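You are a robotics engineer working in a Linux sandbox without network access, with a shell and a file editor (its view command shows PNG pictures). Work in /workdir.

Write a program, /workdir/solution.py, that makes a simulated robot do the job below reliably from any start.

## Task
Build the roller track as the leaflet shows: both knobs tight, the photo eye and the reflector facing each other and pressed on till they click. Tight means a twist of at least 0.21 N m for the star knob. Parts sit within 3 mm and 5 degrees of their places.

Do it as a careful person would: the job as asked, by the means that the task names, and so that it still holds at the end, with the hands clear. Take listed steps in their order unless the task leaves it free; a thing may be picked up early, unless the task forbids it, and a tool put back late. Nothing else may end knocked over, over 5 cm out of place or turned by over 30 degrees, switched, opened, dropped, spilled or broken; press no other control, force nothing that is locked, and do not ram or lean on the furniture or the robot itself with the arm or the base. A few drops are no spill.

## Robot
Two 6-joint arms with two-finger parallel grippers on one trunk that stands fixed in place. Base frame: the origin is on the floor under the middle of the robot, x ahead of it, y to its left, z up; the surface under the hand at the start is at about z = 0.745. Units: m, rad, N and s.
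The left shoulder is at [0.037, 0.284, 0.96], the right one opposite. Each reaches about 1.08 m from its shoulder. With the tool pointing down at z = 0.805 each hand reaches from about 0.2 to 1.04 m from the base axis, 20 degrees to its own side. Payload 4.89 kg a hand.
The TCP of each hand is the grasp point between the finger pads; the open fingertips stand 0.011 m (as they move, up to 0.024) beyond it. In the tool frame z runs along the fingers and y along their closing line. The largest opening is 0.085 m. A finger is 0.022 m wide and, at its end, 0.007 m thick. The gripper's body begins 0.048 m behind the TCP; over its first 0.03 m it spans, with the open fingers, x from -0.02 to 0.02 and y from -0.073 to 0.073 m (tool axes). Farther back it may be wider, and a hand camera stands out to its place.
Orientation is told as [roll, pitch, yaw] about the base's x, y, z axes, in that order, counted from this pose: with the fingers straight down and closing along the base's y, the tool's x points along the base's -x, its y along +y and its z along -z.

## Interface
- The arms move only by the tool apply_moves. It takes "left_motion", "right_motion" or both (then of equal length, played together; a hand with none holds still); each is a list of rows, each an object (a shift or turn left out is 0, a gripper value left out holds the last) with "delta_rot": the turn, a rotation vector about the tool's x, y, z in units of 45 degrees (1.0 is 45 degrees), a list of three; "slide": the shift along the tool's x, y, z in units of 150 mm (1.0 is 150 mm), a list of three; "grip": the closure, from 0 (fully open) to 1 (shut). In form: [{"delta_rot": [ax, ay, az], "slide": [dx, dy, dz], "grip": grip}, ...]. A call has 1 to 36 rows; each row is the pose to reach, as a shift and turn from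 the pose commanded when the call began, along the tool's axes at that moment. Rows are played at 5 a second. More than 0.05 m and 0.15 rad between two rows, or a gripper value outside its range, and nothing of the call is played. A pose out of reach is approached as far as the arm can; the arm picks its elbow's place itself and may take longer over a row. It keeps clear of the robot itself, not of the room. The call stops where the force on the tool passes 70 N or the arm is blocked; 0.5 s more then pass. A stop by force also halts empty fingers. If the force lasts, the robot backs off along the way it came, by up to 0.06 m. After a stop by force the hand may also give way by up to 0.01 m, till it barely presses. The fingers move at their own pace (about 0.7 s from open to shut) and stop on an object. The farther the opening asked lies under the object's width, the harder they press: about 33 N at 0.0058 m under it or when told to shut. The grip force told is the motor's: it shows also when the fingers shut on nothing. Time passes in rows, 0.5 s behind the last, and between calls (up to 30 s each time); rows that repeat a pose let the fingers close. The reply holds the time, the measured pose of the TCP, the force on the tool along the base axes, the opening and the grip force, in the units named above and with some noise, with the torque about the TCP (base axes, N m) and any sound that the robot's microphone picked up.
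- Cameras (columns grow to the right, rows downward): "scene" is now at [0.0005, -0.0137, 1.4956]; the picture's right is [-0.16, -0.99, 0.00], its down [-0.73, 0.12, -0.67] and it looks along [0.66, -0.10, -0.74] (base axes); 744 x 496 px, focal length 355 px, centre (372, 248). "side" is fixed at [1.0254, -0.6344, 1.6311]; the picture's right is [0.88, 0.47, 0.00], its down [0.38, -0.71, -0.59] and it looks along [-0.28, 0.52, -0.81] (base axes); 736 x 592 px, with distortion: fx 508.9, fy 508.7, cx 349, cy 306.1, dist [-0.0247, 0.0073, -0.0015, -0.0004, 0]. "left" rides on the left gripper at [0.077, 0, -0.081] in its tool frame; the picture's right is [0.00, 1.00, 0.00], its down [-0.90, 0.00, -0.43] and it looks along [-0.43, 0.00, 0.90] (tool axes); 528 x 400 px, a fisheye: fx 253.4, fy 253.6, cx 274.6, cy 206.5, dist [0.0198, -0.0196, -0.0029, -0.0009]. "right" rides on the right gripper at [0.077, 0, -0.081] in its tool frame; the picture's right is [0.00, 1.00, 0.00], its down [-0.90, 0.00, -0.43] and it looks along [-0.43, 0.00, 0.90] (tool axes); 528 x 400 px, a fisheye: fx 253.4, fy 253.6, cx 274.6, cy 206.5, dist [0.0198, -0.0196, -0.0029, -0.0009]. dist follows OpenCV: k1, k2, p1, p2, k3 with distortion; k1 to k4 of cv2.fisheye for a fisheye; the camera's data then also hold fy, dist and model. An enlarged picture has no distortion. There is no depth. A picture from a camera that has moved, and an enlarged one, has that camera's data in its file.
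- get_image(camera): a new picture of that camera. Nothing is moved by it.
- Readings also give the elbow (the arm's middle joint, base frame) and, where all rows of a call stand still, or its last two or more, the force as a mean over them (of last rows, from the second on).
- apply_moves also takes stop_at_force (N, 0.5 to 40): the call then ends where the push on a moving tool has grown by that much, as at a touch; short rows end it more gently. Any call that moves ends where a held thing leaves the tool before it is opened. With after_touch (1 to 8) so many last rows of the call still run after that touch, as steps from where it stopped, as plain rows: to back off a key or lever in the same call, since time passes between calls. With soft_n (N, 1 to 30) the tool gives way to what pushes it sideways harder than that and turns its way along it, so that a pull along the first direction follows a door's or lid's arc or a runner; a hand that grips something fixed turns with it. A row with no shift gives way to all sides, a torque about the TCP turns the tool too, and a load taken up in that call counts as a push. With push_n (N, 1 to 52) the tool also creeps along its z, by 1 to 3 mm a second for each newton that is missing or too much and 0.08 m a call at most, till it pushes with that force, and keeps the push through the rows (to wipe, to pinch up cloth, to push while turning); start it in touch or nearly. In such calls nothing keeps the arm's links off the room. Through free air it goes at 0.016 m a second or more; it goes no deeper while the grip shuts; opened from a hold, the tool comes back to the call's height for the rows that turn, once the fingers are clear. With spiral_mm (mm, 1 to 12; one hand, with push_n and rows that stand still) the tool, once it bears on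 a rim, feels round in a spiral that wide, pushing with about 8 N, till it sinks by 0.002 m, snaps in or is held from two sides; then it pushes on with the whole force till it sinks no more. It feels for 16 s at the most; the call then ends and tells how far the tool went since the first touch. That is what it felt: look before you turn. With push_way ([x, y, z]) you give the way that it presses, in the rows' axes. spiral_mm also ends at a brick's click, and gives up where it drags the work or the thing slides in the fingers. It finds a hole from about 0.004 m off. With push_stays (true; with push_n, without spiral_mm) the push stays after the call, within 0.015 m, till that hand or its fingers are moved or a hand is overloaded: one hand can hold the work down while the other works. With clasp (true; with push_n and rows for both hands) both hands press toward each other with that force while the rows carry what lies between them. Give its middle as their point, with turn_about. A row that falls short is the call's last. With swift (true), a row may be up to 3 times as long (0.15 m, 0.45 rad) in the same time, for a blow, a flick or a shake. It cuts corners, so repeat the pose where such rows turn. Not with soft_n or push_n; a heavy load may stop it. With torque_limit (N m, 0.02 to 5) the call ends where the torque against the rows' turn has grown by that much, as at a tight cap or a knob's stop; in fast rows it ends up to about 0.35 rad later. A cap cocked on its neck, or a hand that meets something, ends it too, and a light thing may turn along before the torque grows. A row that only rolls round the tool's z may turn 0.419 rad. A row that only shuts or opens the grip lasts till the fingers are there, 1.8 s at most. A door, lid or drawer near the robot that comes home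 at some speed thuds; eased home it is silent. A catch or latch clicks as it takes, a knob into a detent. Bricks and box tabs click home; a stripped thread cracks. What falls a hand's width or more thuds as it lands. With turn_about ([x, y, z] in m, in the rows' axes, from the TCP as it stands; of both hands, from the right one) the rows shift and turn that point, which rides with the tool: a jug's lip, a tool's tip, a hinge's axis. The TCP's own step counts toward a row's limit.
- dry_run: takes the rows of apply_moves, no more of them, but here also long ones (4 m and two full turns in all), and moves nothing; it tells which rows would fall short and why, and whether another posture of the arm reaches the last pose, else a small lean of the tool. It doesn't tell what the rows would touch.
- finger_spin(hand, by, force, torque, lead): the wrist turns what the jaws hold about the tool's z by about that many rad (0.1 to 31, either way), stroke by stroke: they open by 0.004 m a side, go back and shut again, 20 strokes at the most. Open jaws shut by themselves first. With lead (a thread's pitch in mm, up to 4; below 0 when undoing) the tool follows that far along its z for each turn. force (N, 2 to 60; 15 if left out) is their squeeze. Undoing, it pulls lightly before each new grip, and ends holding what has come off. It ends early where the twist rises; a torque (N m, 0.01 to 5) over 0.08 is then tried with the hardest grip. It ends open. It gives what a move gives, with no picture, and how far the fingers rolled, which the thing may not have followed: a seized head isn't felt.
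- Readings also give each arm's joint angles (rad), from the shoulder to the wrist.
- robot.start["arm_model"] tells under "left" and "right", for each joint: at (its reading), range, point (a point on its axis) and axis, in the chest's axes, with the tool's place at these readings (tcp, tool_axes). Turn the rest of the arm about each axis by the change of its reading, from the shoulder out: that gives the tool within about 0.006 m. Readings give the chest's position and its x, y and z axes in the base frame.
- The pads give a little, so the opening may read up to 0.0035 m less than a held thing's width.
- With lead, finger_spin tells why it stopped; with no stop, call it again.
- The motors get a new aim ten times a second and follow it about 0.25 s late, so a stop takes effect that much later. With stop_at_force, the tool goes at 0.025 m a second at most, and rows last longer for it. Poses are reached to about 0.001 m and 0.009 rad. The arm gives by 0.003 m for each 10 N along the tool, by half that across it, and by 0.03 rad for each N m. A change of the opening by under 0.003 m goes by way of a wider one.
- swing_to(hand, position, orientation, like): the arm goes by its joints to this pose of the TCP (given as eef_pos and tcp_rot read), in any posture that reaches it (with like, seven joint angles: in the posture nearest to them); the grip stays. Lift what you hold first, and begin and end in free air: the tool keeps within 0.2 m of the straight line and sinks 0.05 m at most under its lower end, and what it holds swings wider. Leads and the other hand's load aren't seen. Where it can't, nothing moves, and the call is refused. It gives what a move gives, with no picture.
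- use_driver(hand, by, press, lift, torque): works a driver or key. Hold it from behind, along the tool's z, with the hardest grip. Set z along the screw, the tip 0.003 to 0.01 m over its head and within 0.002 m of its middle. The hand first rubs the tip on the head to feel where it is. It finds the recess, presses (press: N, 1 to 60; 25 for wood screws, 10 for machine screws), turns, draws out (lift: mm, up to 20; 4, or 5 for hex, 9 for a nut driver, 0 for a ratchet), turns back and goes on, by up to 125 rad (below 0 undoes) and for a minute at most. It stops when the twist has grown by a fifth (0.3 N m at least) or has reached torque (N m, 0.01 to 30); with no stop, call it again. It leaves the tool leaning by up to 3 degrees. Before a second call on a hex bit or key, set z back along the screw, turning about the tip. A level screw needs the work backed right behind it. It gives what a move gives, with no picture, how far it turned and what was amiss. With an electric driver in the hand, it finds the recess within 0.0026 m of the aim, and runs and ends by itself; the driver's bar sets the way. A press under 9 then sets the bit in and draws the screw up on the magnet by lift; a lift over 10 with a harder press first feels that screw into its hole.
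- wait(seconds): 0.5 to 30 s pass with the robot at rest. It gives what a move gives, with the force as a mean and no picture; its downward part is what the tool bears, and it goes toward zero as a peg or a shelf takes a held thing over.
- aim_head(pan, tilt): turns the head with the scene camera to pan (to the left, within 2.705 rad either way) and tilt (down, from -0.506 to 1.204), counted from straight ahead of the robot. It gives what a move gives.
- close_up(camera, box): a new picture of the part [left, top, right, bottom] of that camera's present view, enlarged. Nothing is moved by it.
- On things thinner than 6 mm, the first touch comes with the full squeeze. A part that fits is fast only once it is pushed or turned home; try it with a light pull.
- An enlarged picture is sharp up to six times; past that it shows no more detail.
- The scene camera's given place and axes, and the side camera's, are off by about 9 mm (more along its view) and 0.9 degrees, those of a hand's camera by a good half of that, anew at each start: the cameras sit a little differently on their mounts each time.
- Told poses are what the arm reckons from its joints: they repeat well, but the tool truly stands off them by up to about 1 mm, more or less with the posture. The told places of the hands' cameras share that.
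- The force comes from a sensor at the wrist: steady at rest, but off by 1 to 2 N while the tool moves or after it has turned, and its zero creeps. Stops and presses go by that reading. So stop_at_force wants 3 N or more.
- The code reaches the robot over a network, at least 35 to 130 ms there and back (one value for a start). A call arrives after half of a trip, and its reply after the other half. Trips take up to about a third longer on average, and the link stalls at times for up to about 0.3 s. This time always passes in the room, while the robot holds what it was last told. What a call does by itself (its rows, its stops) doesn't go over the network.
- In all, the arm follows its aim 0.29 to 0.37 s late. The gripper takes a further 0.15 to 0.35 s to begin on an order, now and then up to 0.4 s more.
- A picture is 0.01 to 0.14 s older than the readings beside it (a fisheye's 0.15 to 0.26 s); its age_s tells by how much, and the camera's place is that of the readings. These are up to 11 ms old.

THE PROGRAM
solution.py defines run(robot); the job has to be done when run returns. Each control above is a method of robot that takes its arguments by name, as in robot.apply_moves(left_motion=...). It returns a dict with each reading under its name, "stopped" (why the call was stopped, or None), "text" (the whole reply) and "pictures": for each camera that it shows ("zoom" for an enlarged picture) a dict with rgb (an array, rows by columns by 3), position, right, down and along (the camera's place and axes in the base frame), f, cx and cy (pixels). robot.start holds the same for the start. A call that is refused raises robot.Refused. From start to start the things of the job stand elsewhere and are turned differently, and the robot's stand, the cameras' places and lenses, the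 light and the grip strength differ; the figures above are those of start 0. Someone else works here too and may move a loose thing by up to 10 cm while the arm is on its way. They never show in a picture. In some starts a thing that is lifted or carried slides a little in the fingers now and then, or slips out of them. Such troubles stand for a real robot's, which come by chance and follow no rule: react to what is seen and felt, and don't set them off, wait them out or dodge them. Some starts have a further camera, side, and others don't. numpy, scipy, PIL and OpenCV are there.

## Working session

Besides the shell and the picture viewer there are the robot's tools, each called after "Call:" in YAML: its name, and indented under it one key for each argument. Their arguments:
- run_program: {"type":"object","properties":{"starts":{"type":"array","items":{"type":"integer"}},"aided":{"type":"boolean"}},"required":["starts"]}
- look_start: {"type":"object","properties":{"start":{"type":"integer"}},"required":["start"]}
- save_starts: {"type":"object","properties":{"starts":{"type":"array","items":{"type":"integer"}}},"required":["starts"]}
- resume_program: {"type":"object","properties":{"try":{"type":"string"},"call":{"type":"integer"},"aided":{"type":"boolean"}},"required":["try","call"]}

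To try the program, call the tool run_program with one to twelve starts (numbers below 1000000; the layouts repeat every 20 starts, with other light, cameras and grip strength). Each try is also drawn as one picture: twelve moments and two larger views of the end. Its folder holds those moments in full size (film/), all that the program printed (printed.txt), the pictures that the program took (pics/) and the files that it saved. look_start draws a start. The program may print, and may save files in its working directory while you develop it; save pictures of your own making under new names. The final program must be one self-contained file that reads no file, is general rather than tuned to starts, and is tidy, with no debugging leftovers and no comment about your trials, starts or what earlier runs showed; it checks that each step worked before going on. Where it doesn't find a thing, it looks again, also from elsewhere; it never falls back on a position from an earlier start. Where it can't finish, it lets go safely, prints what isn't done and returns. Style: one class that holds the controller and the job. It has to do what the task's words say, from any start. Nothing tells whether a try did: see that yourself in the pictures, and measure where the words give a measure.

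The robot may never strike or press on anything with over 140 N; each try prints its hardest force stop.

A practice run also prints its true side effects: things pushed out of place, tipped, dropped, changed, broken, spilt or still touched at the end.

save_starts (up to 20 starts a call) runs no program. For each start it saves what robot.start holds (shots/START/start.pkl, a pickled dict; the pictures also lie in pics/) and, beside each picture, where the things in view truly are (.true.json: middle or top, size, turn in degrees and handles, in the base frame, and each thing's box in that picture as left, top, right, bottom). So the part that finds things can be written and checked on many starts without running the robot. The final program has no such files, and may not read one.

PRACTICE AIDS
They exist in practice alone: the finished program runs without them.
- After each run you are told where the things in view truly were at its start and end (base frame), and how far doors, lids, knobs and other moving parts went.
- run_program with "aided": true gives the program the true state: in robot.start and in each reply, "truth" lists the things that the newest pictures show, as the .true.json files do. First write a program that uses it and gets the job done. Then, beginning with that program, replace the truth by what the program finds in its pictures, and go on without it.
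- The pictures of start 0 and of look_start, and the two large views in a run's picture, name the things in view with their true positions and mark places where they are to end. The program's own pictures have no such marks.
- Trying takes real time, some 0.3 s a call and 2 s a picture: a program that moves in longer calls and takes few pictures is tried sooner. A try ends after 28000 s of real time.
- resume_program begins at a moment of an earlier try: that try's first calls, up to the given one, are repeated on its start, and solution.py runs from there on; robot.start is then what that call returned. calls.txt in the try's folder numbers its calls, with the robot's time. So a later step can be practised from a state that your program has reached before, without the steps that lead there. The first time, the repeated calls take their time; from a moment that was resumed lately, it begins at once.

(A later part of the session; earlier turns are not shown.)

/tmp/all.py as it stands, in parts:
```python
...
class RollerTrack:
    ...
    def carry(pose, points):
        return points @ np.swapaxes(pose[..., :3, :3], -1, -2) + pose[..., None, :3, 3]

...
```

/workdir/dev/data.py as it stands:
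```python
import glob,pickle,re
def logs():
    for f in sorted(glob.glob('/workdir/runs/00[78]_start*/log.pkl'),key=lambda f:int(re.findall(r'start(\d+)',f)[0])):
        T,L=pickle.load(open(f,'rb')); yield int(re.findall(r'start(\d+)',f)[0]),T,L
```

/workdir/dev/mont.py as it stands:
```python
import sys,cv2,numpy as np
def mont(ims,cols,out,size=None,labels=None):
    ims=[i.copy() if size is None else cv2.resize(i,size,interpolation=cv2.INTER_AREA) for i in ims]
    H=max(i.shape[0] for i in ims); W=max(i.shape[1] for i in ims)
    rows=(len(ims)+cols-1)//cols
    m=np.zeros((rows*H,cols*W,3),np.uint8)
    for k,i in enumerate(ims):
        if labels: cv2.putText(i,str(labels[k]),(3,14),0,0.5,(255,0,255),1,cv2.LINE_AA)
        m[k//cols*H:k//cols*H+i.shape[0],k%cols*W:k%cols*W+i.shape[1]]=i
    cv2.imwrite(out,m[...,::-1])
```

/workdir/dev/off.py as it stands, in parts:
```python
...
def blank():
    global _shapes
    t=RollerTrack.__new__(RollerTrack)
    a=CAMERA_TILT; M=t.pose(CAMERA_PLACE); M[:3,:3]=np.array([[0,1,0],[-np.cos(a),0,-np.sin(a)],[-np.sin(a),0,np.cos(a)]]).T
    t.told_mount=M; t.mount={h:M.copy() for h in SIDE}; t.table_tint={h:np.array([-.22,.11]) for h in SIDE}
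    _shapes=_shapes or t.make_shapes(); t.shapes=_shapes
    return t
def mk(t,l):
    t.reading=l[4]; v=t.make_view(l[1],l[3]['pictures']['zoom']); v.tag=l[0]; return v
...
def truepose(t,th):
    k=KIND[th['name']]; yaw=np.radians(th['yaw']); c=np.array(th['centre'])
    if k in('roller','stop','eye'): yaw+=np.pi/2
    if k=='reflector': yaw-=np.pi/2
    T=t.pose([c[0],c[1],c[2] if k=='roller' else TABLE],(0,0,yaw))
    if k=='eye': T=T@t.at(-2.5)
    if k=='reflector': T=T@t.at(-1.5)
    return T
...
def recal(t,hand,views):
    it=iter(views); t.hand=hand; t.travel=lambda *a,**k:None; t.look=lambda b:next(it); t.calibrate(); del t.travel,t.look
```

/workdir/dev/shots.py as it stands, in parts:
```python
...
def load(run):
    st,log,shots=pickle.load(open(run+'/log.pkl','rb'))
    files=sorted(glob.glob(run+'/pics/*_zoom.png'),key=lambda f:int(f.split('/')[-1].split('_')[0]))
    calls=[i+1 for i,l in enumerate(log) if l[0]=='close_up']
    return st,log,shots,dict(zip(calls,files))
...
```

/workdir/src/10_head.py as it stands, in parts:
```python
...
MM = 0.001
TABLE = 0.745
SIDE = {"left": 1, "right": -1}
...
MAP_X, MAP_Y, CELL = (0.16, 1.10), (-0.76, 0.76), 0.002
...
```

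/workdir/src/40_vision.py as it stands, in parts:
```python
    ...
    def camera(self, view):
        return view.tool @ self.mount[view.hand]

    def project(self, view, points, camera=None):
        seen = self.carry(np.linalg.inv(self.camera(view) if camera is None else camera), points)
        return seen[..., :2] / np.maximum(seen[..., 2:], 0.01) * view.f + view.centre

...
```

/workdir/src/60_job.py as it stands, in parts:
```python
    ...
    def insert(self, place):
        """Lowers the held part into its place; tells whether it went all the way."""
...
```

```bash
cd /workdir && awk '/^refreshed/{c++} c>=1' runs/012_start3/dev.txt | tail -70 | cut -c1-260; python3 - <<'E'
import pickle
st,log,sh=pickle.load(open('runs/012_start0/log.pkl','rb'))
for i in (239,241,243): print(log[i][0], log[i][2]['text'][:1500]); print('---')
print(log[286][2].keys())
E
```

```text
refreshed (662.7 58.1 745.0)(0.00 0.00 132.00)
plan eye right (662.7 58.1 745.0)(0.00 0.00 132.00) (0.0 0.0 33.9)(0.00 180.00 0.00) 0.036000000000000004 0.0012726338013398079 False
> pick   t=882
  #240 r   (662.7 58.4 113.2) F(0.2 0.0 -0.3) T(-0.01 0.03 0.01) o36.0 g0 
    fit eye d(1.4 -0.1 -4.0)(0.01 -0.03 0.30) e0.78 c0.68 n212
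  #242 r   (662.1 59.8 64.4) F(0.2 0.0 -0.7) T(-0.02 0.04 0.03) o36.0 g0 
  #243 r  {'stop_at_force': 8} (662.0 59.8 29.9) F(-1.3 0.5 -0.2) T(-0.06 -0.18 -0.01) o36.0 g0 
  #244 r   (662.0 59.8 29.8) F(-0.5 0.0 -0.2) T(-0.01 -0.07 -0.01) o22.0 g31 
  #245 r   (661.8 59.6 59.9) F(-0.6 0.2 -1.1) T(-0.01 -0.08 -0.02) o22.0 g31 
> insert  t=895
  #246 r   (471.5 120.5 159.3) F(-4.7 1.4 2.3) T(-0.20 -0.67 -0.04) o22.0 g30 
    fit eye d(0.1 -0.7 1.6)(-0.14 1.94 0.48) e0.79 c0.90 n166
    fit track d(-0.1 1.0 -1.2)(-0.03 0.02 -0.00) e0.69 c0.99 n973
  #248 r   (471.1 120.8 125.7) F(-4.8 1.7 2.4) T(-0.24 -0.67 -0.05) o22.0 g31 
  #249 r  {'stop_at_force': 6} (471.4 120.9 119.5) F(0.0 -0.5 -0.3) T(0.07 -0.01 0.00) o22.0 g31 
  #250 r  {'stop_at_force': 5} (472.3 120.9 110.2) F(3.2 0.5 -1.6) T(0.02 -0.19 0.00) o22.0 g31 stopped in row 9 (right hand): the force on the tool changed by as much as was asked; the commanded pose now lies on the row's line, as far along as the tool got
LEFT eye 8.3 held (0.3 0.3 -1.8)(0.25 -2.02 -0.37)
  #251 r   (472.3 120.8 110.3) F(3.0 -0.3 -0.4) T(0.07 -0.16 -0.01) o22.0 g31 
  #252 r   (472.6 120.7 109.4) F(2.6 0.1 0.6) T(0.00 -0.21 0.02) o22.0 g30 
  #253 r   (472.4 120.7 108.4) F(3.4 1.0 0.8) T(-0.13 -0.10 -0.01) o22.0 g31 
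  #254 r   (472.6 120.5 107.2) F(3.5 1.4 1.2) T(-0.18 -0.08 -0.01) o22.0 g31 
  #255 r   (472.5 120.4 106.2) F(2.9 0.9 1.3) T(-0.11 -0.18 0.01) o22.0 g31 
  #256 r   (472.8 120.2 104.9) F(3.2 0.2 1.3) T(-0.01 -0.13 0.02) o22.0 g31 
  #257 r   (472.4 121.0 103.7) F(3.5 1.0 0.3) T(-0.08 -0.06 -0.01) o22.0 g32 
  #258 r   (472.4 120.8 103.3) F(3.7 0.5 1.1) T(-0.04 -0.04 0.00) o22.0 g31 
  #260 r   (471.5 120.7 103.2) F(-0.7 -0.4 -0.4) T(0.05 -0.09 0.00) o30.0 g0 
> check eye  t=924
  #261 r   (471.3 120.7 173.5) F(0.3 0.1 -0.1) T(-0.02 0.06 -0.01) o30.0 g0 
    fit track d(0.3 -0.5 0.9)(0.03 -0.14 -0.09) e0.72 c0.95 n1611
    fit eye d(-0.3 -0.1 0.8)(0.16 1.30 -0.23) e0.81 c0.97 n180
plan reflector right (413.7 125.3 745.0)(0.00 0.00 28.00) (0.0 0.0 38.9)(0.00 180.00 0.00) 0.036000000000000004 0.25507568925942503 False
> pick   t=925
  #263 r   (413.1 125.4 119.5) F(1.6 -0.7 -0.4) T(0.10 0.26 0.01) o36.0 g0 
    fit reflector d(0.8 -0.7 -2.2)(-0.03 -0.36 -0.10) e0.83 c1.00 n196
  #265 r   (414.3 125.0 71.8) F(1.3 -0.6 -0.5) T(0.09 0.21 0.01) o36.0 g0 
  #266 r  {'stop_at_force': 8} (414.4 125.2 36.7) F(0.3 0.5 1.1) T(-0.07 0.03 0.00) o36.0 g0 
  #267 r   (414.4 125.2 36.8) F(0.5 0.6 0.8) T(-0.09 0.07 -0.01) o22.0 g30 
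  #268 r   (414.3 125.0 66.9) F(0.0 -0.3 -0.1) T(0.02 0.01 -0.04) o22.0 g31 
> insert  t=938
  #269 r   (563.1 121.9 164.0) F(3.8 0.1 -2.3) T(-0.01 0.51 0.01) o22.0 g31 
  #270 r   (563.2 121.9 164.0) F(3.6 -0.1 -2.3) T(0.00 0.50 0.01) o22.0 g31 
    fit reflector d(1.0 -0.1 -0.7)(-0.54 1.84 0.09) e0.78 c0.07 n175
    fit track d(-0.2 -0.4 -0.6)(-0.19 0.04 -0.11) e0.71 c0.82 n1130
  #272 r   (566.3 122.3 133.3) F(3.6 -1.3 -2.1) T(0.17 0.51 0.02) o22.0 g31 
  #273 r  {'stop_at_force': 6} (566.2 122.3 127.6) F(-0.1 1.3 -0.6) T(-0.18 0.00 0.01) o22.0 g30 
  #274 r  {'stop_at_force': 5} (565.2 122.8 118.6) F(-1.1 -0.4 0.9) T(0.02 0.28 0.00) o22.0 g31 stopped in row 9 (right hand): the force on the tool changed by as much as was asked; the commanded pose now lies on the row's line, as far along as the tool got
LEFT reflector 9.4 held (-1.3 0.4 0.7)(0.62 -1.36 -0.09)
  #275 r   (565.3 122.8 118.5) F(-2.9 -0.3 1.6) T(0.04 0.24 0.00) o22.0 g31 
  #276 r   (565.1 122.8 118.1) F(-4.5 -0.1 3.0) T(-0.02 0.17 0.00) o22.0 g31 
  #277 r   (564.9 122.3 116.3) F(-2.9 1.2 1.7) T(-0.04 0.22 -0.01) o22.0 g31 
  #278 r   (564.7 122.3 115.5) F(-3.6 0.0 1.2) T(-0.03 0.22 -0.01) o22.0 g31 
  #279 r   (564.8 122.3 114.6) F(-3.8 -0.5 1.6) T(0.05 0.13 -0.01) o22.0 g31 
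  #280 r   (564.7 122.6 113.5) F(-3.5 0.4 1.8) T(-0.08 0.15 0.01) o22.0 g31 
  #281 r   (564.7 122.7 112.6) F(-3.5 0.1 2.3) T(-0.03 0.13 0.01) o22.0 g31 
  #282 r   (564.6 122.6 111.3) F(-3.3 0.2 2.4) T(-0.04 0.14 -0.01) o22.0 g31 
  #284 r   (566.1 122.4 111.0) F(0.0 0.3 0.6) T(-0.03 0.03 -0.03) o30.0 g0 
> check reflector  t=969
  #285 r   (566.0 122.3 180.4) F(0.3 0.6 -0.4) T(-0.09 0.03 -0.03) o30.5 g0 
    fit track d(0.7 0.2 0.4)(-0.00 -0.13 0.09) e0.74 c0.74 n1838
    fit reflector d(-0.3 -0.2 2.0)(-0.13 0.82 -0.06) e0.86 c1.00 n168
  #287 r   (440.1 -564.1 389.2) F(-3.6 1.0 3.9) T(-0.16 -0.50 -0.05) o30.5 g0 
  #288 r   (400.2 -780.1 405.7) F(-5.9 1.3 4.4) T(-0.20 -0.82 -0.06) o30.5 g0 
real 1270 s cpu 30 s calls 288
finger_spin time_s: 774.7
left_eef_pos: [0.4, 0.7799, 1.151]
left_tcp_rot: [0.004, -0.001, 0.594]
left_force: [0.7, -0.1, 0.9]
left_mean force: [0.56, -0.1, 1.01]
left_wrist_torque: [-0.02, 0.14, 0.0]
left_opening: 0.0279
left_grip_force: 0.1
left_joint angles: [-1.086, -0.037, 0.0, 1.588, 1.553, 1.573, -0.494]
left_elbow: [0.0589, 0.4029, 1.3852]
right_eef_pos: [0.6763, -0.1711, 0.8464]
right_tcp_rot: [-0.007, -0.014, -2.438]
right_force: [-0.9, 0.8, 0.4]
right_mean force: [-0.78, 0.6, 0.28]
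right_wrist_torque: [-0.12, -0.16, 0.01]
right_opening: 0.0481
right_grip_force: 0.1
right_joint angles: [0.182, 0.583, 0.0, 1.599, 2.166, 1.573, 2.62]
right_elbow: [0.289, -0.3712, 1.3151]
chest position: [0.0001, -0.0001, 0.9601]
chest axes: [[1.0, 0.0, 0.0], [0.0, 1.0, 0.0], [0.0, 0.0, 1.0]]
head pan, tilt: [-0.157, 0.834]
fingers rolled: 16.755
strokes: 6
---
finger_spin time_s: 839.0
left_eef_pos: [0.4, 0.7799, 1.1509]
left_tcp_rot: [0.004, -0.001, 0.594]
left_force: [-0.1, 0.2, 1.0]
left_mean force: [-0.16, 0.0, 1.05]
left_wrist_torque: [-0.06, 0.02, -0.01]
left_opening: 0.0279
left_grip_force: 0.2
left_joint angles: [-1.086, -0.037, 0.0, 1.588, 1.553, 1.573, -0.494]
left_elbow: [0.0589, 0.4029, 1.3852]
right_eef_pos: [0.6765, -0.1711, 0.8451]
right_tcp_rot: [-0.021, -0.01, -2.437]
right_force: [-0.6, 1.4, 1.0]
right_mean force: [-0.75, 1.08, 0.7]
right_wrist_torque: [-0.2, -0.14, 0.02]
right_opening: 0.0481
right_grip_force: 0.0
right_joint angles: [0.176, 0.585, 0.0, 1.599, 2.164, 1.559, 2.613]
right_elbow: [0.2899, -0.372, 1.314]
chest position: [0.0001, -0.0001, 0.9601]
chest axes: [[1.0, 0.0, 0.0], [0.0, 1.0, 0.0], [0.0, 0.0, 1.0]]
head pan, tilt: [-0.157, 0.834]
fingers rolled: 15.708
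strokes: 6
---
finger_spin time_s: 876.9
left_eef_pos: [0.4, 0.7799, 1.1509]
left_tcp_rot: [0.004, -0.001, 0.594]
left_force: [0.8, -0.3, 0.2]
left_mean force: [0.46, -0.3, 0.78]
left_wrist_torque: [0.01, 0.14, 0.01]
left_opening: 0.0279
left_grip_force: 0.0
left_joint angles: [-1.086, -0.037, 0.0, 1.588, 1.553, 1.573, -0.494]
left_elbow: [0.0589, 0.4029, 1.3852]
right_eef_pos: [0.6758, -0.1712, 0.8446]
right_tcp_rot: [-0.005, 0.024, -0.885]
right_force: [0.5, -0.3, -0.4]
right_mean force: [0.59, -0.16, -0.41]
right_wrist_torque: [0.05, 0.07, -0.02]
right_opening: 0.0477
right_grip_force: 0.1
right_joint angles: [0.175, 0.583, 0.0, 1.606, 2.173, 1.552, 1.058]
right_elbow: [0.2889, -0.3729, 1.315]
chest position: [0.0001, -0.0001, 0.9601]
chest axes: [[1.0, 0.0, 0.0], [0.0, 1.0, 0.0], [0.0, 0.0, 1.0]]
head pan, tilt: [-0.157, 0.834]
fingers rolled: 5.341
strokes: 4
stopped: the twist at the wrist rose to the torque asked for
---
dict_keys(['stopped', 'text', 'time_s', 'left_eef_pos', 'left_tcp_rot', 'left_force', 'left_wrist_torque', 'left_opening', 'left_grip_force', 'left_joint angles', 'left_elbow', 'right_eef_pos', 'right_tcp_rot', 'right_force', 'right_wrist_torque', 'right_opening', 'right_grip_force', 'right_joint angles', 'right_elbow', "left joints allow a turn about the tool's z of", 'chest position', 'chest axes', 'head pan, tilt', 'heard', 'stopped in row 16 (left hand)', 'truth', 'pictures'])
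```

```bash
cd /workdir && python3 - <<'E'
import pickle
st,log,sh=pickle.load(open('runs/012_start0/log.pkl','rb'))
for th in st['truth']:
    print({k:v for k,v in th.items() if k not in('boxes','box')})
print(log[286][2]['heard'])
for i,l in enumerate(log):
    if isinstance(l[2],dict) and 'heard' in l[2]: print(i+1,l[2]['heard'])
E
python3 dev/shots.py 012_start0 249,255,267,270,277,284 528
```

```text
{'name': 'track bed', 'centre': [0.609, -0.052, 0.788], 'size': [0.3, 0.13, 0.086], 'yaw': -80.0, 'tilt': 0, 'foot_top_z': [0.745, 0.831]}
{'name': 'side frame', 'centre': [0.672, -0.247, 0.762], 'size': [0.28, 0.016, 0.034], 'yaw': 3.0, 'tilt': 0, 'foot_top_z': [0.745, 0.779]}
{'name': 'guide rail', 'centre': [0.779, -0.355, 0.754], 'size': [0.28, 0.016, 0.018], 'yaw': -6.0, 'tilt': 0, 'foot_top_z': [0.745, 0.763]}
{'name': 'side frame', 'centre': [0.793, -0.298, 0.762], 'size': [0.28, 0.016, 0.034], 'yaw': -4.0, 'tilt': 0, 'foot_top_z': [0.745, 0.779]}
{'name': 'guide rail', 'centre': [0.699, -0.483, 0.754], 'size': [0.28, 0.016, 0.018], 'yaw': -158.0, 'tilt': 0, 'foot_top_z': [0.745, 0.763]}
{'name': 'conveyor roller', 'centre': [0.644, 0.34, 0.757], 'size': [0.024, 0.104, 0.024], 'yaw': -84.0, 'tilt': 4, 'foot_top_z': [0.744, 0.769]}
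{'name': 'conveyor roller', 'centre': [0.683, 0.182, 0.763], 'size': [0.024, 0.104, 0.024], 'yaw': 2.0, 'tilt': 0, 'foot_top_z': [0.751, 0.775]}
{'name': 'conveyor roller', 'centre': [0.735, 0.184, 0.763], 'size': [0.024, 0.104, 0.024], 'yaw': 2.0, 'tilt': 0, 'foot_top_z': [0.751, 0.775]}
{'name': 'conveyor roller', 'centre': [0.787, 0.186, 0.763], 'size': [0.024, 0.104, 0.024], 'yaw': 2.0, 'tilt': 0, 'foot_top_z': [0.751, 0.775]}
{'name': 'conveyor roller', 'centre': [0.875, 0.286, 0.757], 'size': [0.024, 0.104, 0.024], 'yaw': 165.0, 'tilt': 26, 'foot_top_z': [0.741, 0.773]}
{'name': 'end stop', 'centre': [0.755, -0.151, 0.771], 'size': [0.02, 0.104, 0.052], 'yaw': -10.0, 'tilt': 0, 'foot_top_z': [0.745, 0.797]}
{'name': 'star knob', 'centre': [0.757, 0.012, 0.753], 'size': [0.032, 0.032, 0.016], 'yaw': 167.0, 'tilt': 0, 'foot_top_z': [0.745, 0.761]}
{'name': 'star knob', 'centre': [0.861, -0.156, 0.753], 'size': [0.032, 0.032, 0.016], 'yaw': 152.0, 'tilt': 0, 'foot_top_z': [0.745, 0.761]}
{'name': 'photo eye', 'centre': [0.845, -0.041, 0.76], 'size': [0.022, 0.027, 0.03], 'yaw': 4.0, 'tilt': 0, 'foot_top_z': [0.745, 0.775]}
{'name': 'reflector', 'centre': [0.843, 0.075, 0.76], 'size': [0.022, 0.025, 0.03], 'yaw': 78.0, 'tilt': 0, 'foot_top_z': [0.745, 0.775]}
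{'name': 'roller cradle', 'centre': [0.735, 0.184, 0.755], 'size': [0.112, 0.25, 0.02], 'yaw': -88.0, 'tilt': 0, 'foot_top_z': [0.745, 0.765]}
snap
287 snap
```

View /tmp/m.png

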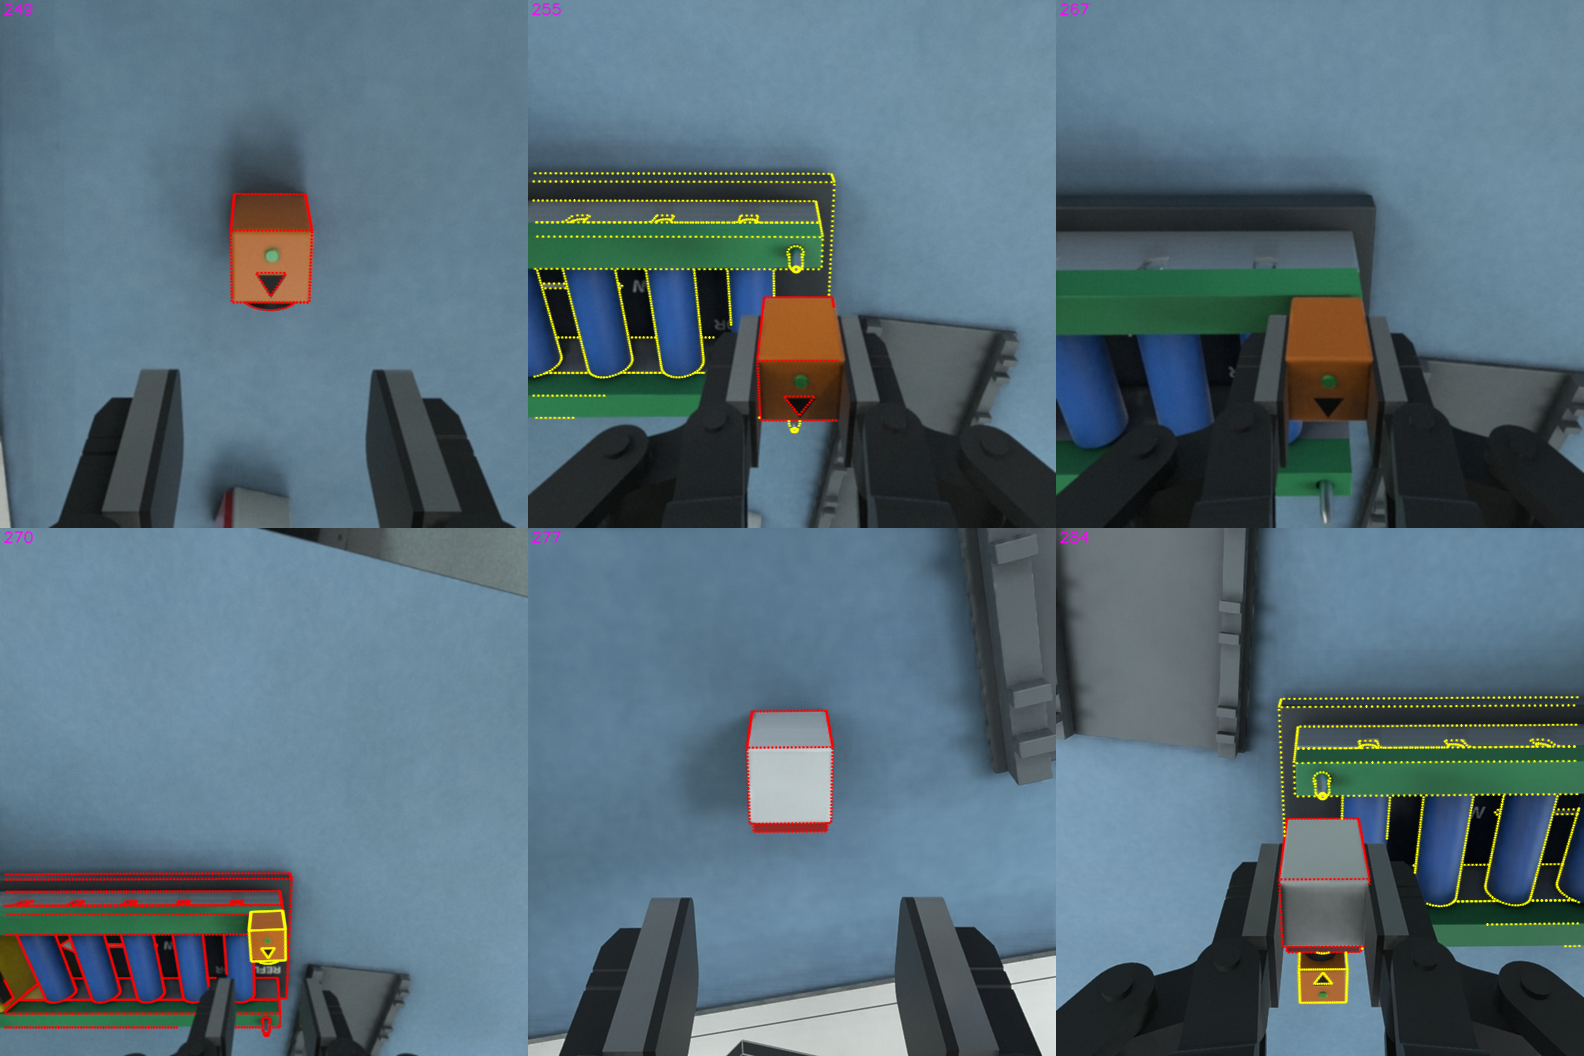

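```bash
cd /workdir
python3 - <<'E'
import sys; sys.path.insert(0,'dev')
from data import logs
import numpy as np
for s,T,L in logs():
    print(s,[(l[0],l[1],tuple(np.round(l[4][l[1]+'_eef_pos'],2))) for l in L if l[0] in('survey','cal')] if s==1 else len([l for l in L if l[0] in('survey','cal')]))
    if s==1: print(sorted(set(t['name'] for t in T)))
import pickle,glob,json
for s in range(20):
    T={}
    for f in glob.glob(f'shots/{s}/pics/*.true.json'):
        d=json.load(open(f)); d=d if isinstance(d,list) else d.get('things',d)
        for th in d: T[(th['name'],tuple(th['centre']) if 'centre' in th else 0)]=th
    if s<1: print(set(k[0] for k in T))
    print(s,[(k[0][:14],k[1],th.get('size'),th.get('yaw'),th.get('tilt')) for k,th in T.items() if k[0] not in ('track bed','side frame','guide rail','conveyor roller','end stop','star knob','photo eye','reflector','roller cradle')][:9] if s<3 else '')
E
```

```text
1 [('survey', 'right', (np.float64(0.47), np.float64(-0.12), np.float64(1.1))), ('survey', 'right', (np.float64(0.77), np.float64(-0.13), np.float64(1.1))), ('survey', 'right', (np.float64(0.82), np.float64(-0.44), np.float64(1.1))), ('survey', 'right', (np.float64(0.47), np.float64(-0.44), np.float64(1.1))), ('cal', 'right', (np.float64(0.52), np.float64(-0.01), np.float64(1.02))), ('cal', 'right', (np.float64(0.52), np.float64(-0.21), np.float64(1.02))), ('cal', 'right', (np.float64(0.5), np.float64(-0.08), np.float64(0.95))), ('cal', 'right', (np.float64(0.5), np.float64(-0.14), np.float64(0.95))), ('survey', 'left', (np.float64(0.47), np.float64(0.12), np.float64(1.1))), ('survey', 'left', (np.float64(0.77), np.float64(0.13), np.float64(1.1))), ('survey', 'left', (np.float64(0.82), np.float64(0.44), np.float64(1.1))), ('survey', 'left', (np.float64(0.47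), np.float64(0.44), np.float64(1.1))), ('cal', 'left', (np.float64(0.52), np.float64(-0.01), np.float64(1.02))), ('cal', 'left', (np.float64(0.52), np.float64(-0.21), np.float64(1.02))), ('cal', 'left', (np.float64(0.5), np.float64(-0.08), np.float64(0.95))), ('cal', 'left', (np.float64(0.5), np.float64(-0.14), np.float64(0.95)))]
['conveyor roller', 'end stop', 'guide rail', 'photo eye', 'reflector', 'roller cradle', 'side frame', 'star knob', 'track bed']
2 16
3 16
4 16
5 16
6 16
9 16
10 16
11 16
13 16
14 16
17 16
{'roller cradle', 'side frame', 'star knob', 'end stop', 'photo eye', 'reflector', 'guide rail', 'conveyor roller', 'track bed'}
0 []
1 []
2 [('red lens', (0.568, 0.565, 0.761), [0.046, 0.046, 0.032], -90.0, 0)]
3 
4 
5 
6 
7 
8 
9 
10 
11 
12 
13 
14 
15 
16 
17 
18 
19 
```

```bash
cd /workdir && cat > src/50_find.py <<'E'

    # ------------------------------------------------------------------ finding things

    def chart(self, views, colour, height):
        """A colour's share in each cell of the map, at a height (mm) over the table, and how well it is seen."""
        size = [round((high - low) / CELL) for low, high in (MAP_Y, MAP_X)]
        cells = np.array([[0, CELL, MAP_X[0]], [CELL, 0, MAP_Y[0]], [0, 0, TABLE + height * MM], [0, 0, 1]])
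        total = np.zeros(size[::-1] + [2], np.float32)
        for view in views:
            free = np.ones(view.size[::-1], np.float32)
            for solid in view.fingers[3:]:
                outline = self.project(view, self.carry(view.tool, solid.corners)).clip(-5000, 5000)
                cv2.fillConvexPoly(free, cv2.convexHull(outline.astype(np.int32)), 0)
            free = cv2.erode(free, np.ones((9, 9)))
            lens = np.array([[view.f, 0, view.centre[0]], [0, view.f, view.centre[1]], [0, 0, 1]])
            total += cv2.warpPerspective(np.dstack([view.colours[colour] * free, free]),
                                         lens @ np.linalg.inv(self.camera(view))[:3] @ cells, size,
                                         flags=cv2.INTER_LINEAR | cv2.WARP_INVERSE_MAP)
        return total[..., 0] / (total[..., 1] + 0.01), total[..., 1].clip(0, 1)
E
cat > dev/sv0.py <<'E'
exec(open('/workdir/dev/off.py').read())
from data import logs
def setup(s,T,L,cal=True):
    t=blank(); t.loose,t.built,t.clutter,t.held=[],[],[],None
    V=[mk(t,l) for l in L if l[0] in('survey','cal')]
    t.bed=truepose(t,[th for th in T if th['name']=='track bed'][0])
    if cal:
        for h in SIDE: recal(t,h,[v for v in V if v.tag=='cal' and v.hand==h])
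    return t,V
E
cat > /tmp/a.py <<'E'
exec(open('/workdir/dev/sv0.py').read())
ims=[];lab=[]
for s,T,L in logs():
    t,V=setup(s,T,L); V=[v for v in V if v.tag=='survey']
    pickle.dump((t.mount,t.bed),open(f'/tmp/cal{s}.pkl','wb'))
    if len(ims)>=6: continue
    im=0
    for c,h,rgb in (('blue',18,(0,0,255)),('green',18,(0,200,0)),('yellow',50,(255,255,0)),('orange',30,(255,128,0)),('red',20,(255,0,0)),('light',30,(255,255,255)),('dark',18,(120,60,120)),('table',0,(60,100,110)),('black',16,(90,0,0))):
        a,w=t.chart(V,c,h); im=im+a[...,None]*rgb
    ims.append(im.clip(0,255).astype(np.uint8)[::-1,::-1].copy()); lab.append(s)
mont(ims,2,'/tmp/m.png',labels=lab)
E
time python3 /tmp/a.py
```

```text
real	0m39.575s
user	0m38.474s
sys	0m2.297s
```

View /tmp/m.png

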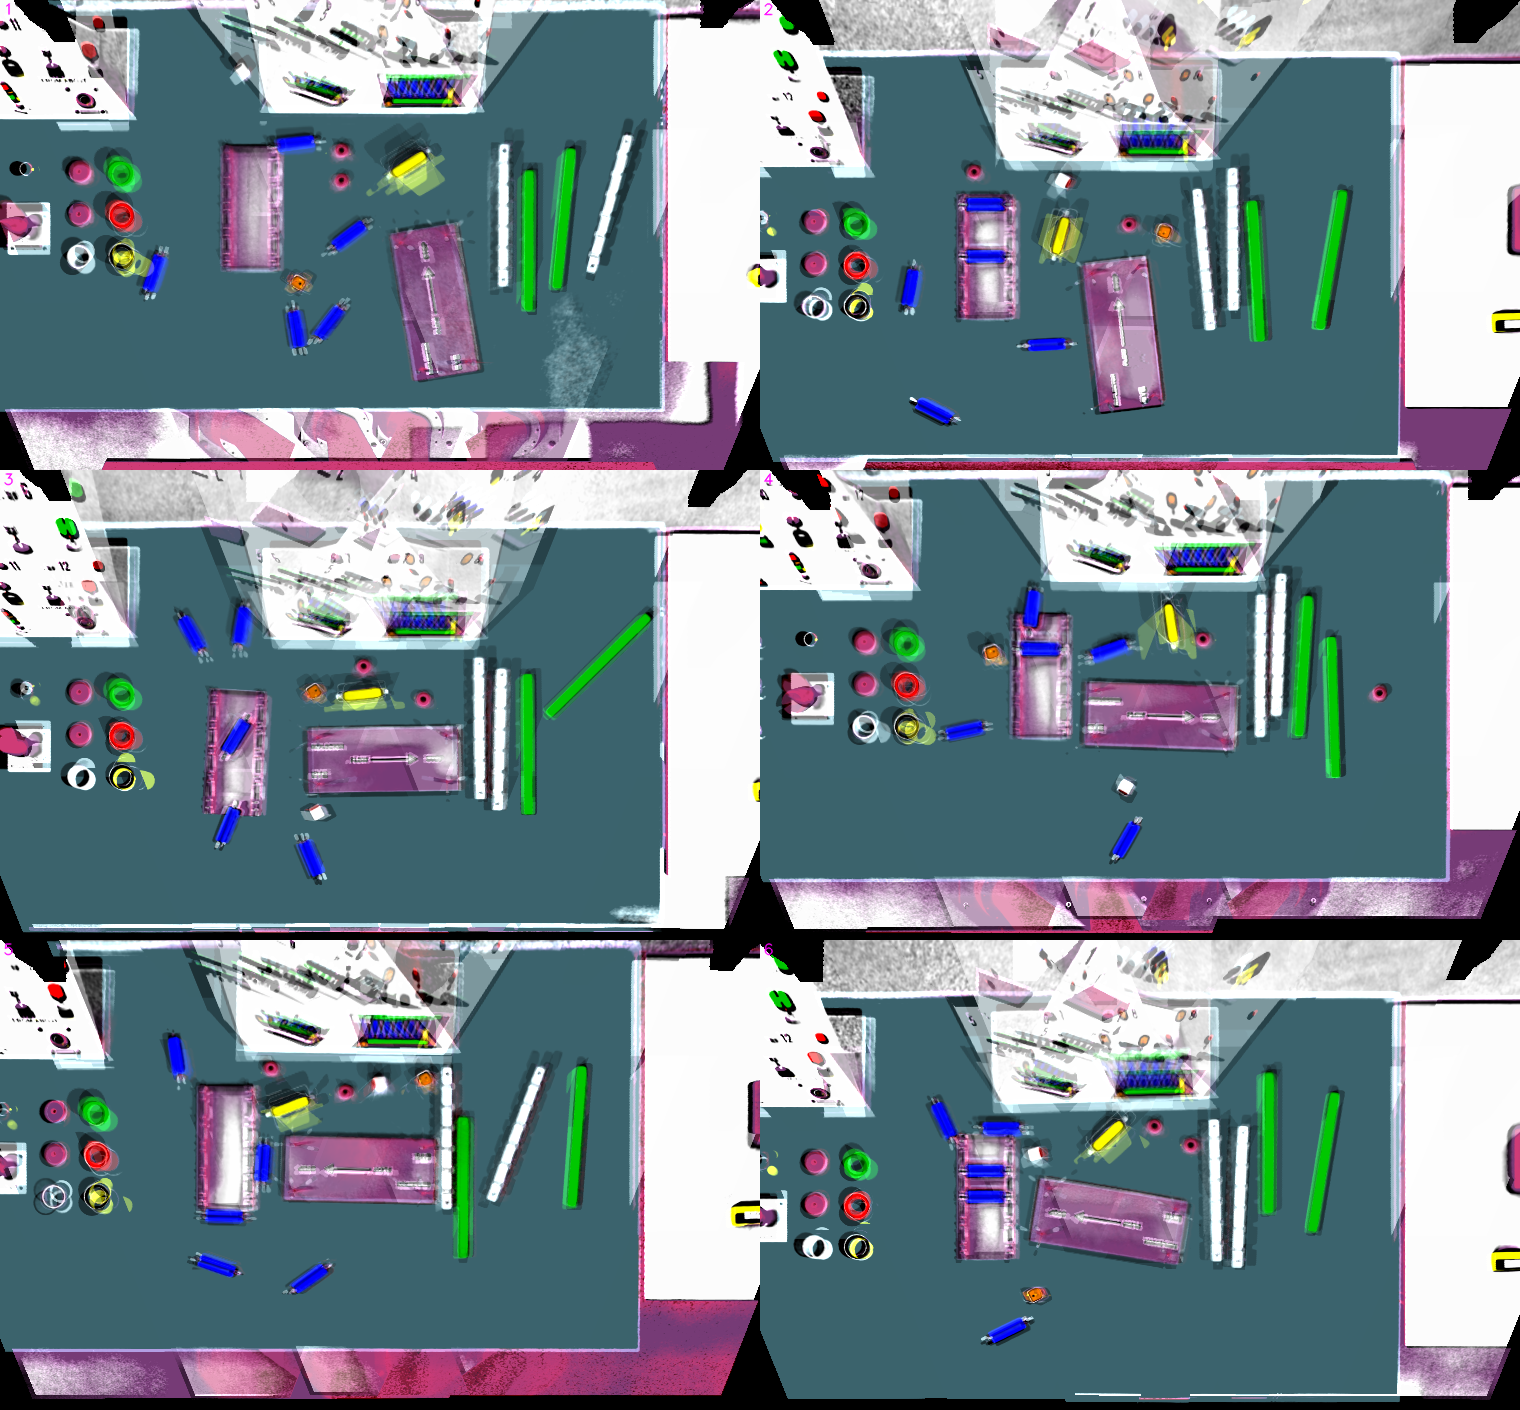

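```bash
cd /workdir && ls shots/5/pics shots/6/pics | head -30; python3 - <<'E'
import sys,glob,cv2,json; sys.path.insert(0,'dev')
from mont import mont
fs=[f for f in sorted(glob.glob('shots/*/pics/*side.png'))][:3]+['shots/5/pics/000_scene.png']
print(fs)
ims=[cv2.resize(cv2.imread(f)[...,::-1],(736,592)) for f in fs]
mont(ims,2,'/tmp/m.png')
for f in glob.glob('shots/*/pics/*.true.json'):
    d=json.load(open(f)); d=d if isinstance(d,list) else d.get('things',d)
    for th in d:
        if 'leaf' in th['name'] or 'mast' in th['name']: print(f,th)
E
```

```text
shots/5/pics:
000_left.json
000_left.png
000_left.true.json
000_right.json
000_right.png
000_right.true.json
000_scene.json
000_scene.png
000_scene.true.json
000_side.json
000_side.png
000_side.true.json

shots/6/pics:
000_left.json
000_left.png
000_left.true.json
000_right.json
000_right.png
000_right.true.json
000_scene.json
000_scene.png
000_scene.true.json
000_side.json
000_side.png
000_side.true.json
['shots/0/pics/000_side.png', 'shots/1/pics/000_side.png', 'shots/10/pics/000_side.png', 'shots/5/pics/000_scene.png']
```

View /tmp/m.png

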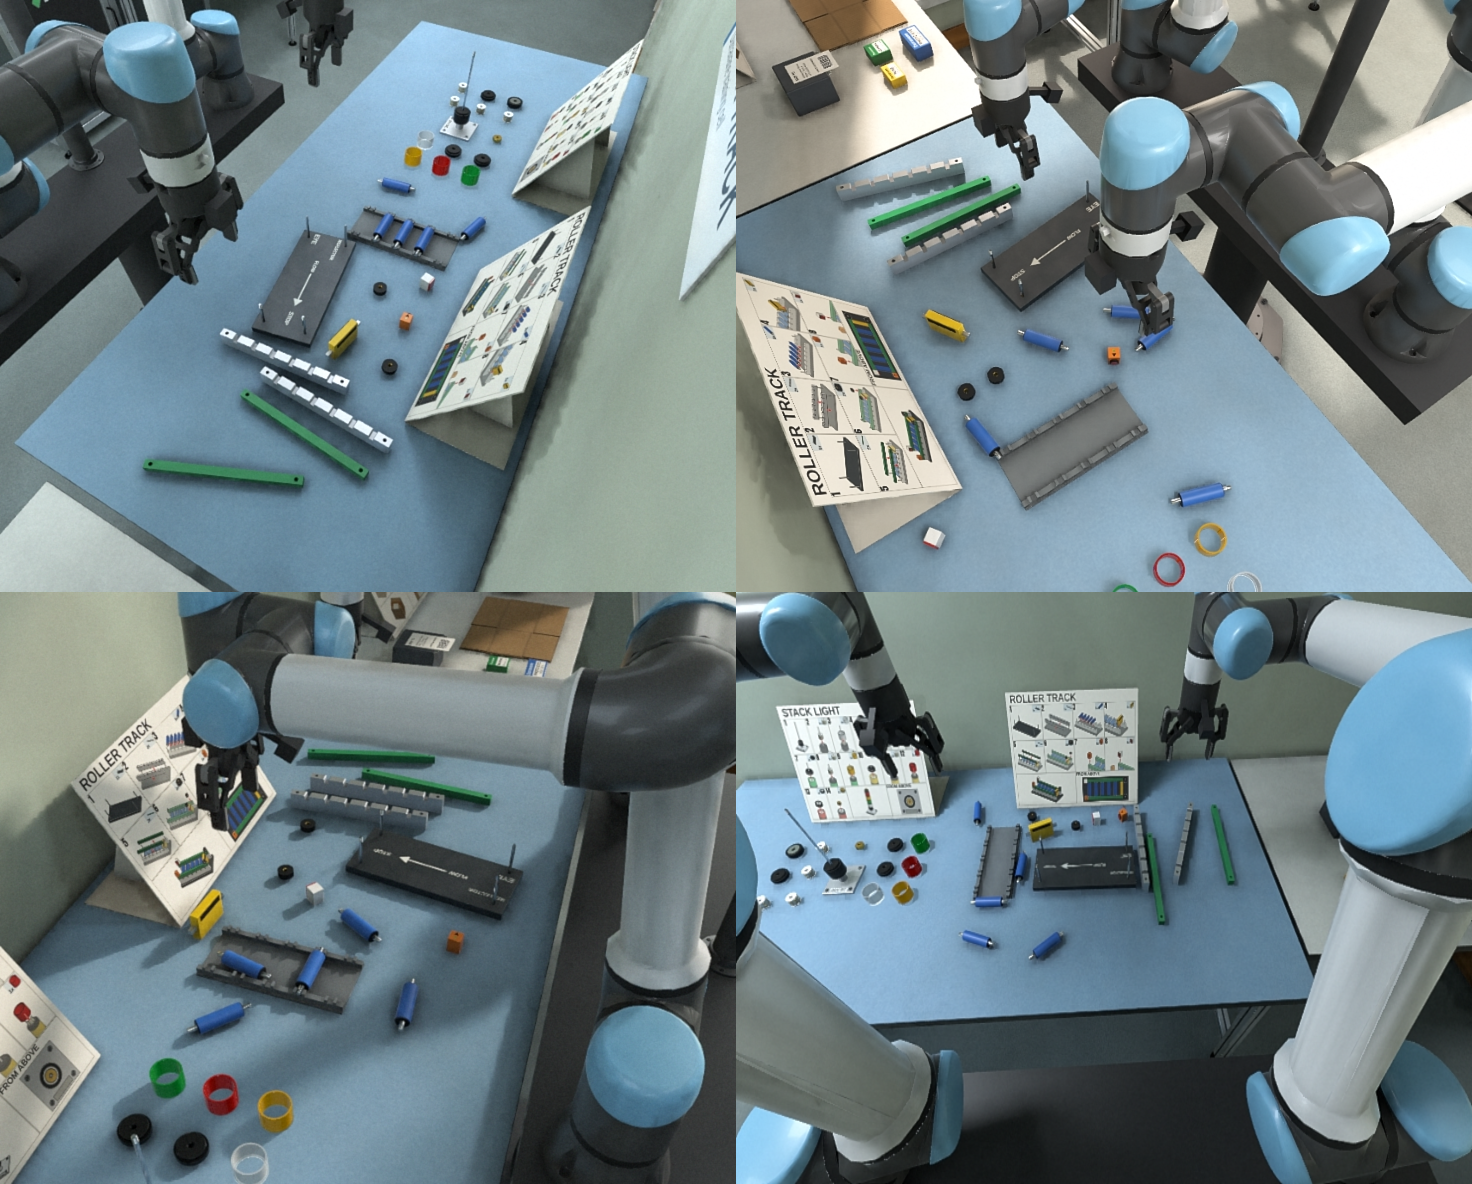

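```bash
cd /workdir && python3 - <<'E'
import json,numpy as np
def ray(f,u,v):
    c=json.load(open(f)); d=np.array(c['right'])*(u-c['cx'])/c['f']+np.array(c['down'])*(v-c['cy'])/c['f']+np.array(c['along']); return np.array(c['position']),d
def hit(f,u,v,z):
    p,d=ray(f,u,v); return (p+d*(z-p[2])/d[2]).round(3)
f='shots/5/pics/000_scene.json'; k=(744/736,496/592)
for (u,v),z in (((280,214),.745),((400,208),.745),((269,100),1.011),((401,96),1.011),((493,166),.745),((210,170),.745),((74,231),.745),((199,224),.745),((41,114),1.011)):
    print(hit(f,u*k[0],v*k[1],z))
f='shots/0/pics/000_side.json'
for (u,v),z in (((405,420),.745),((503,470),.745),((559,298),1.011),((590,205),1.011),((512,193),.745),((474,590),.745),((645,76),.745)): print(hit(f,u,v,z))
def tri(a,b):
    (p,d),(q,e)=a,b; s=np.linalg.lstsq(np.c_[d,-e],q-p,rcond=None)[0]; return (p+d*s[0]).round(3),(q+e*s[1]).round(3)
E
python3 - <<'E'
import sys,cv2; sys.path.insert(0,'/workdir/dev')
from mont import mont
a=cv2.imread('/workdir/shots/0/pics/000_scene.png')[...,::-1]
mont([cv2.resize(a[20:260,120:600],None,fx=2.5,fy=2.5,interpolation=cv2.INTER_CUBIC)],1,'/tmp/m.png')
E
```

```text
[0.919 0.283 0.745]
[ 0.934 -0.146  0.745]
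[1.059 0.282 1.011]
[ 1.07  -0.141  1.011]
[ 1.142 -0.542  0.745]
[1.153 0.594 0.745]
[0.865 0.975 0.745]
[0.883 0.558 0.745]
[1.004 0.962 1.011]
[ 0.934 -0.242  0.745]
[ 1.124 -0.247  0.745]
[ 1.088 -0.067  1.011]
[1.084 0.165 1.011]
[0.921 0.459 0.745]
[ 1.142 -0.446  0.745]
[1.131 1.208 0.745]
```

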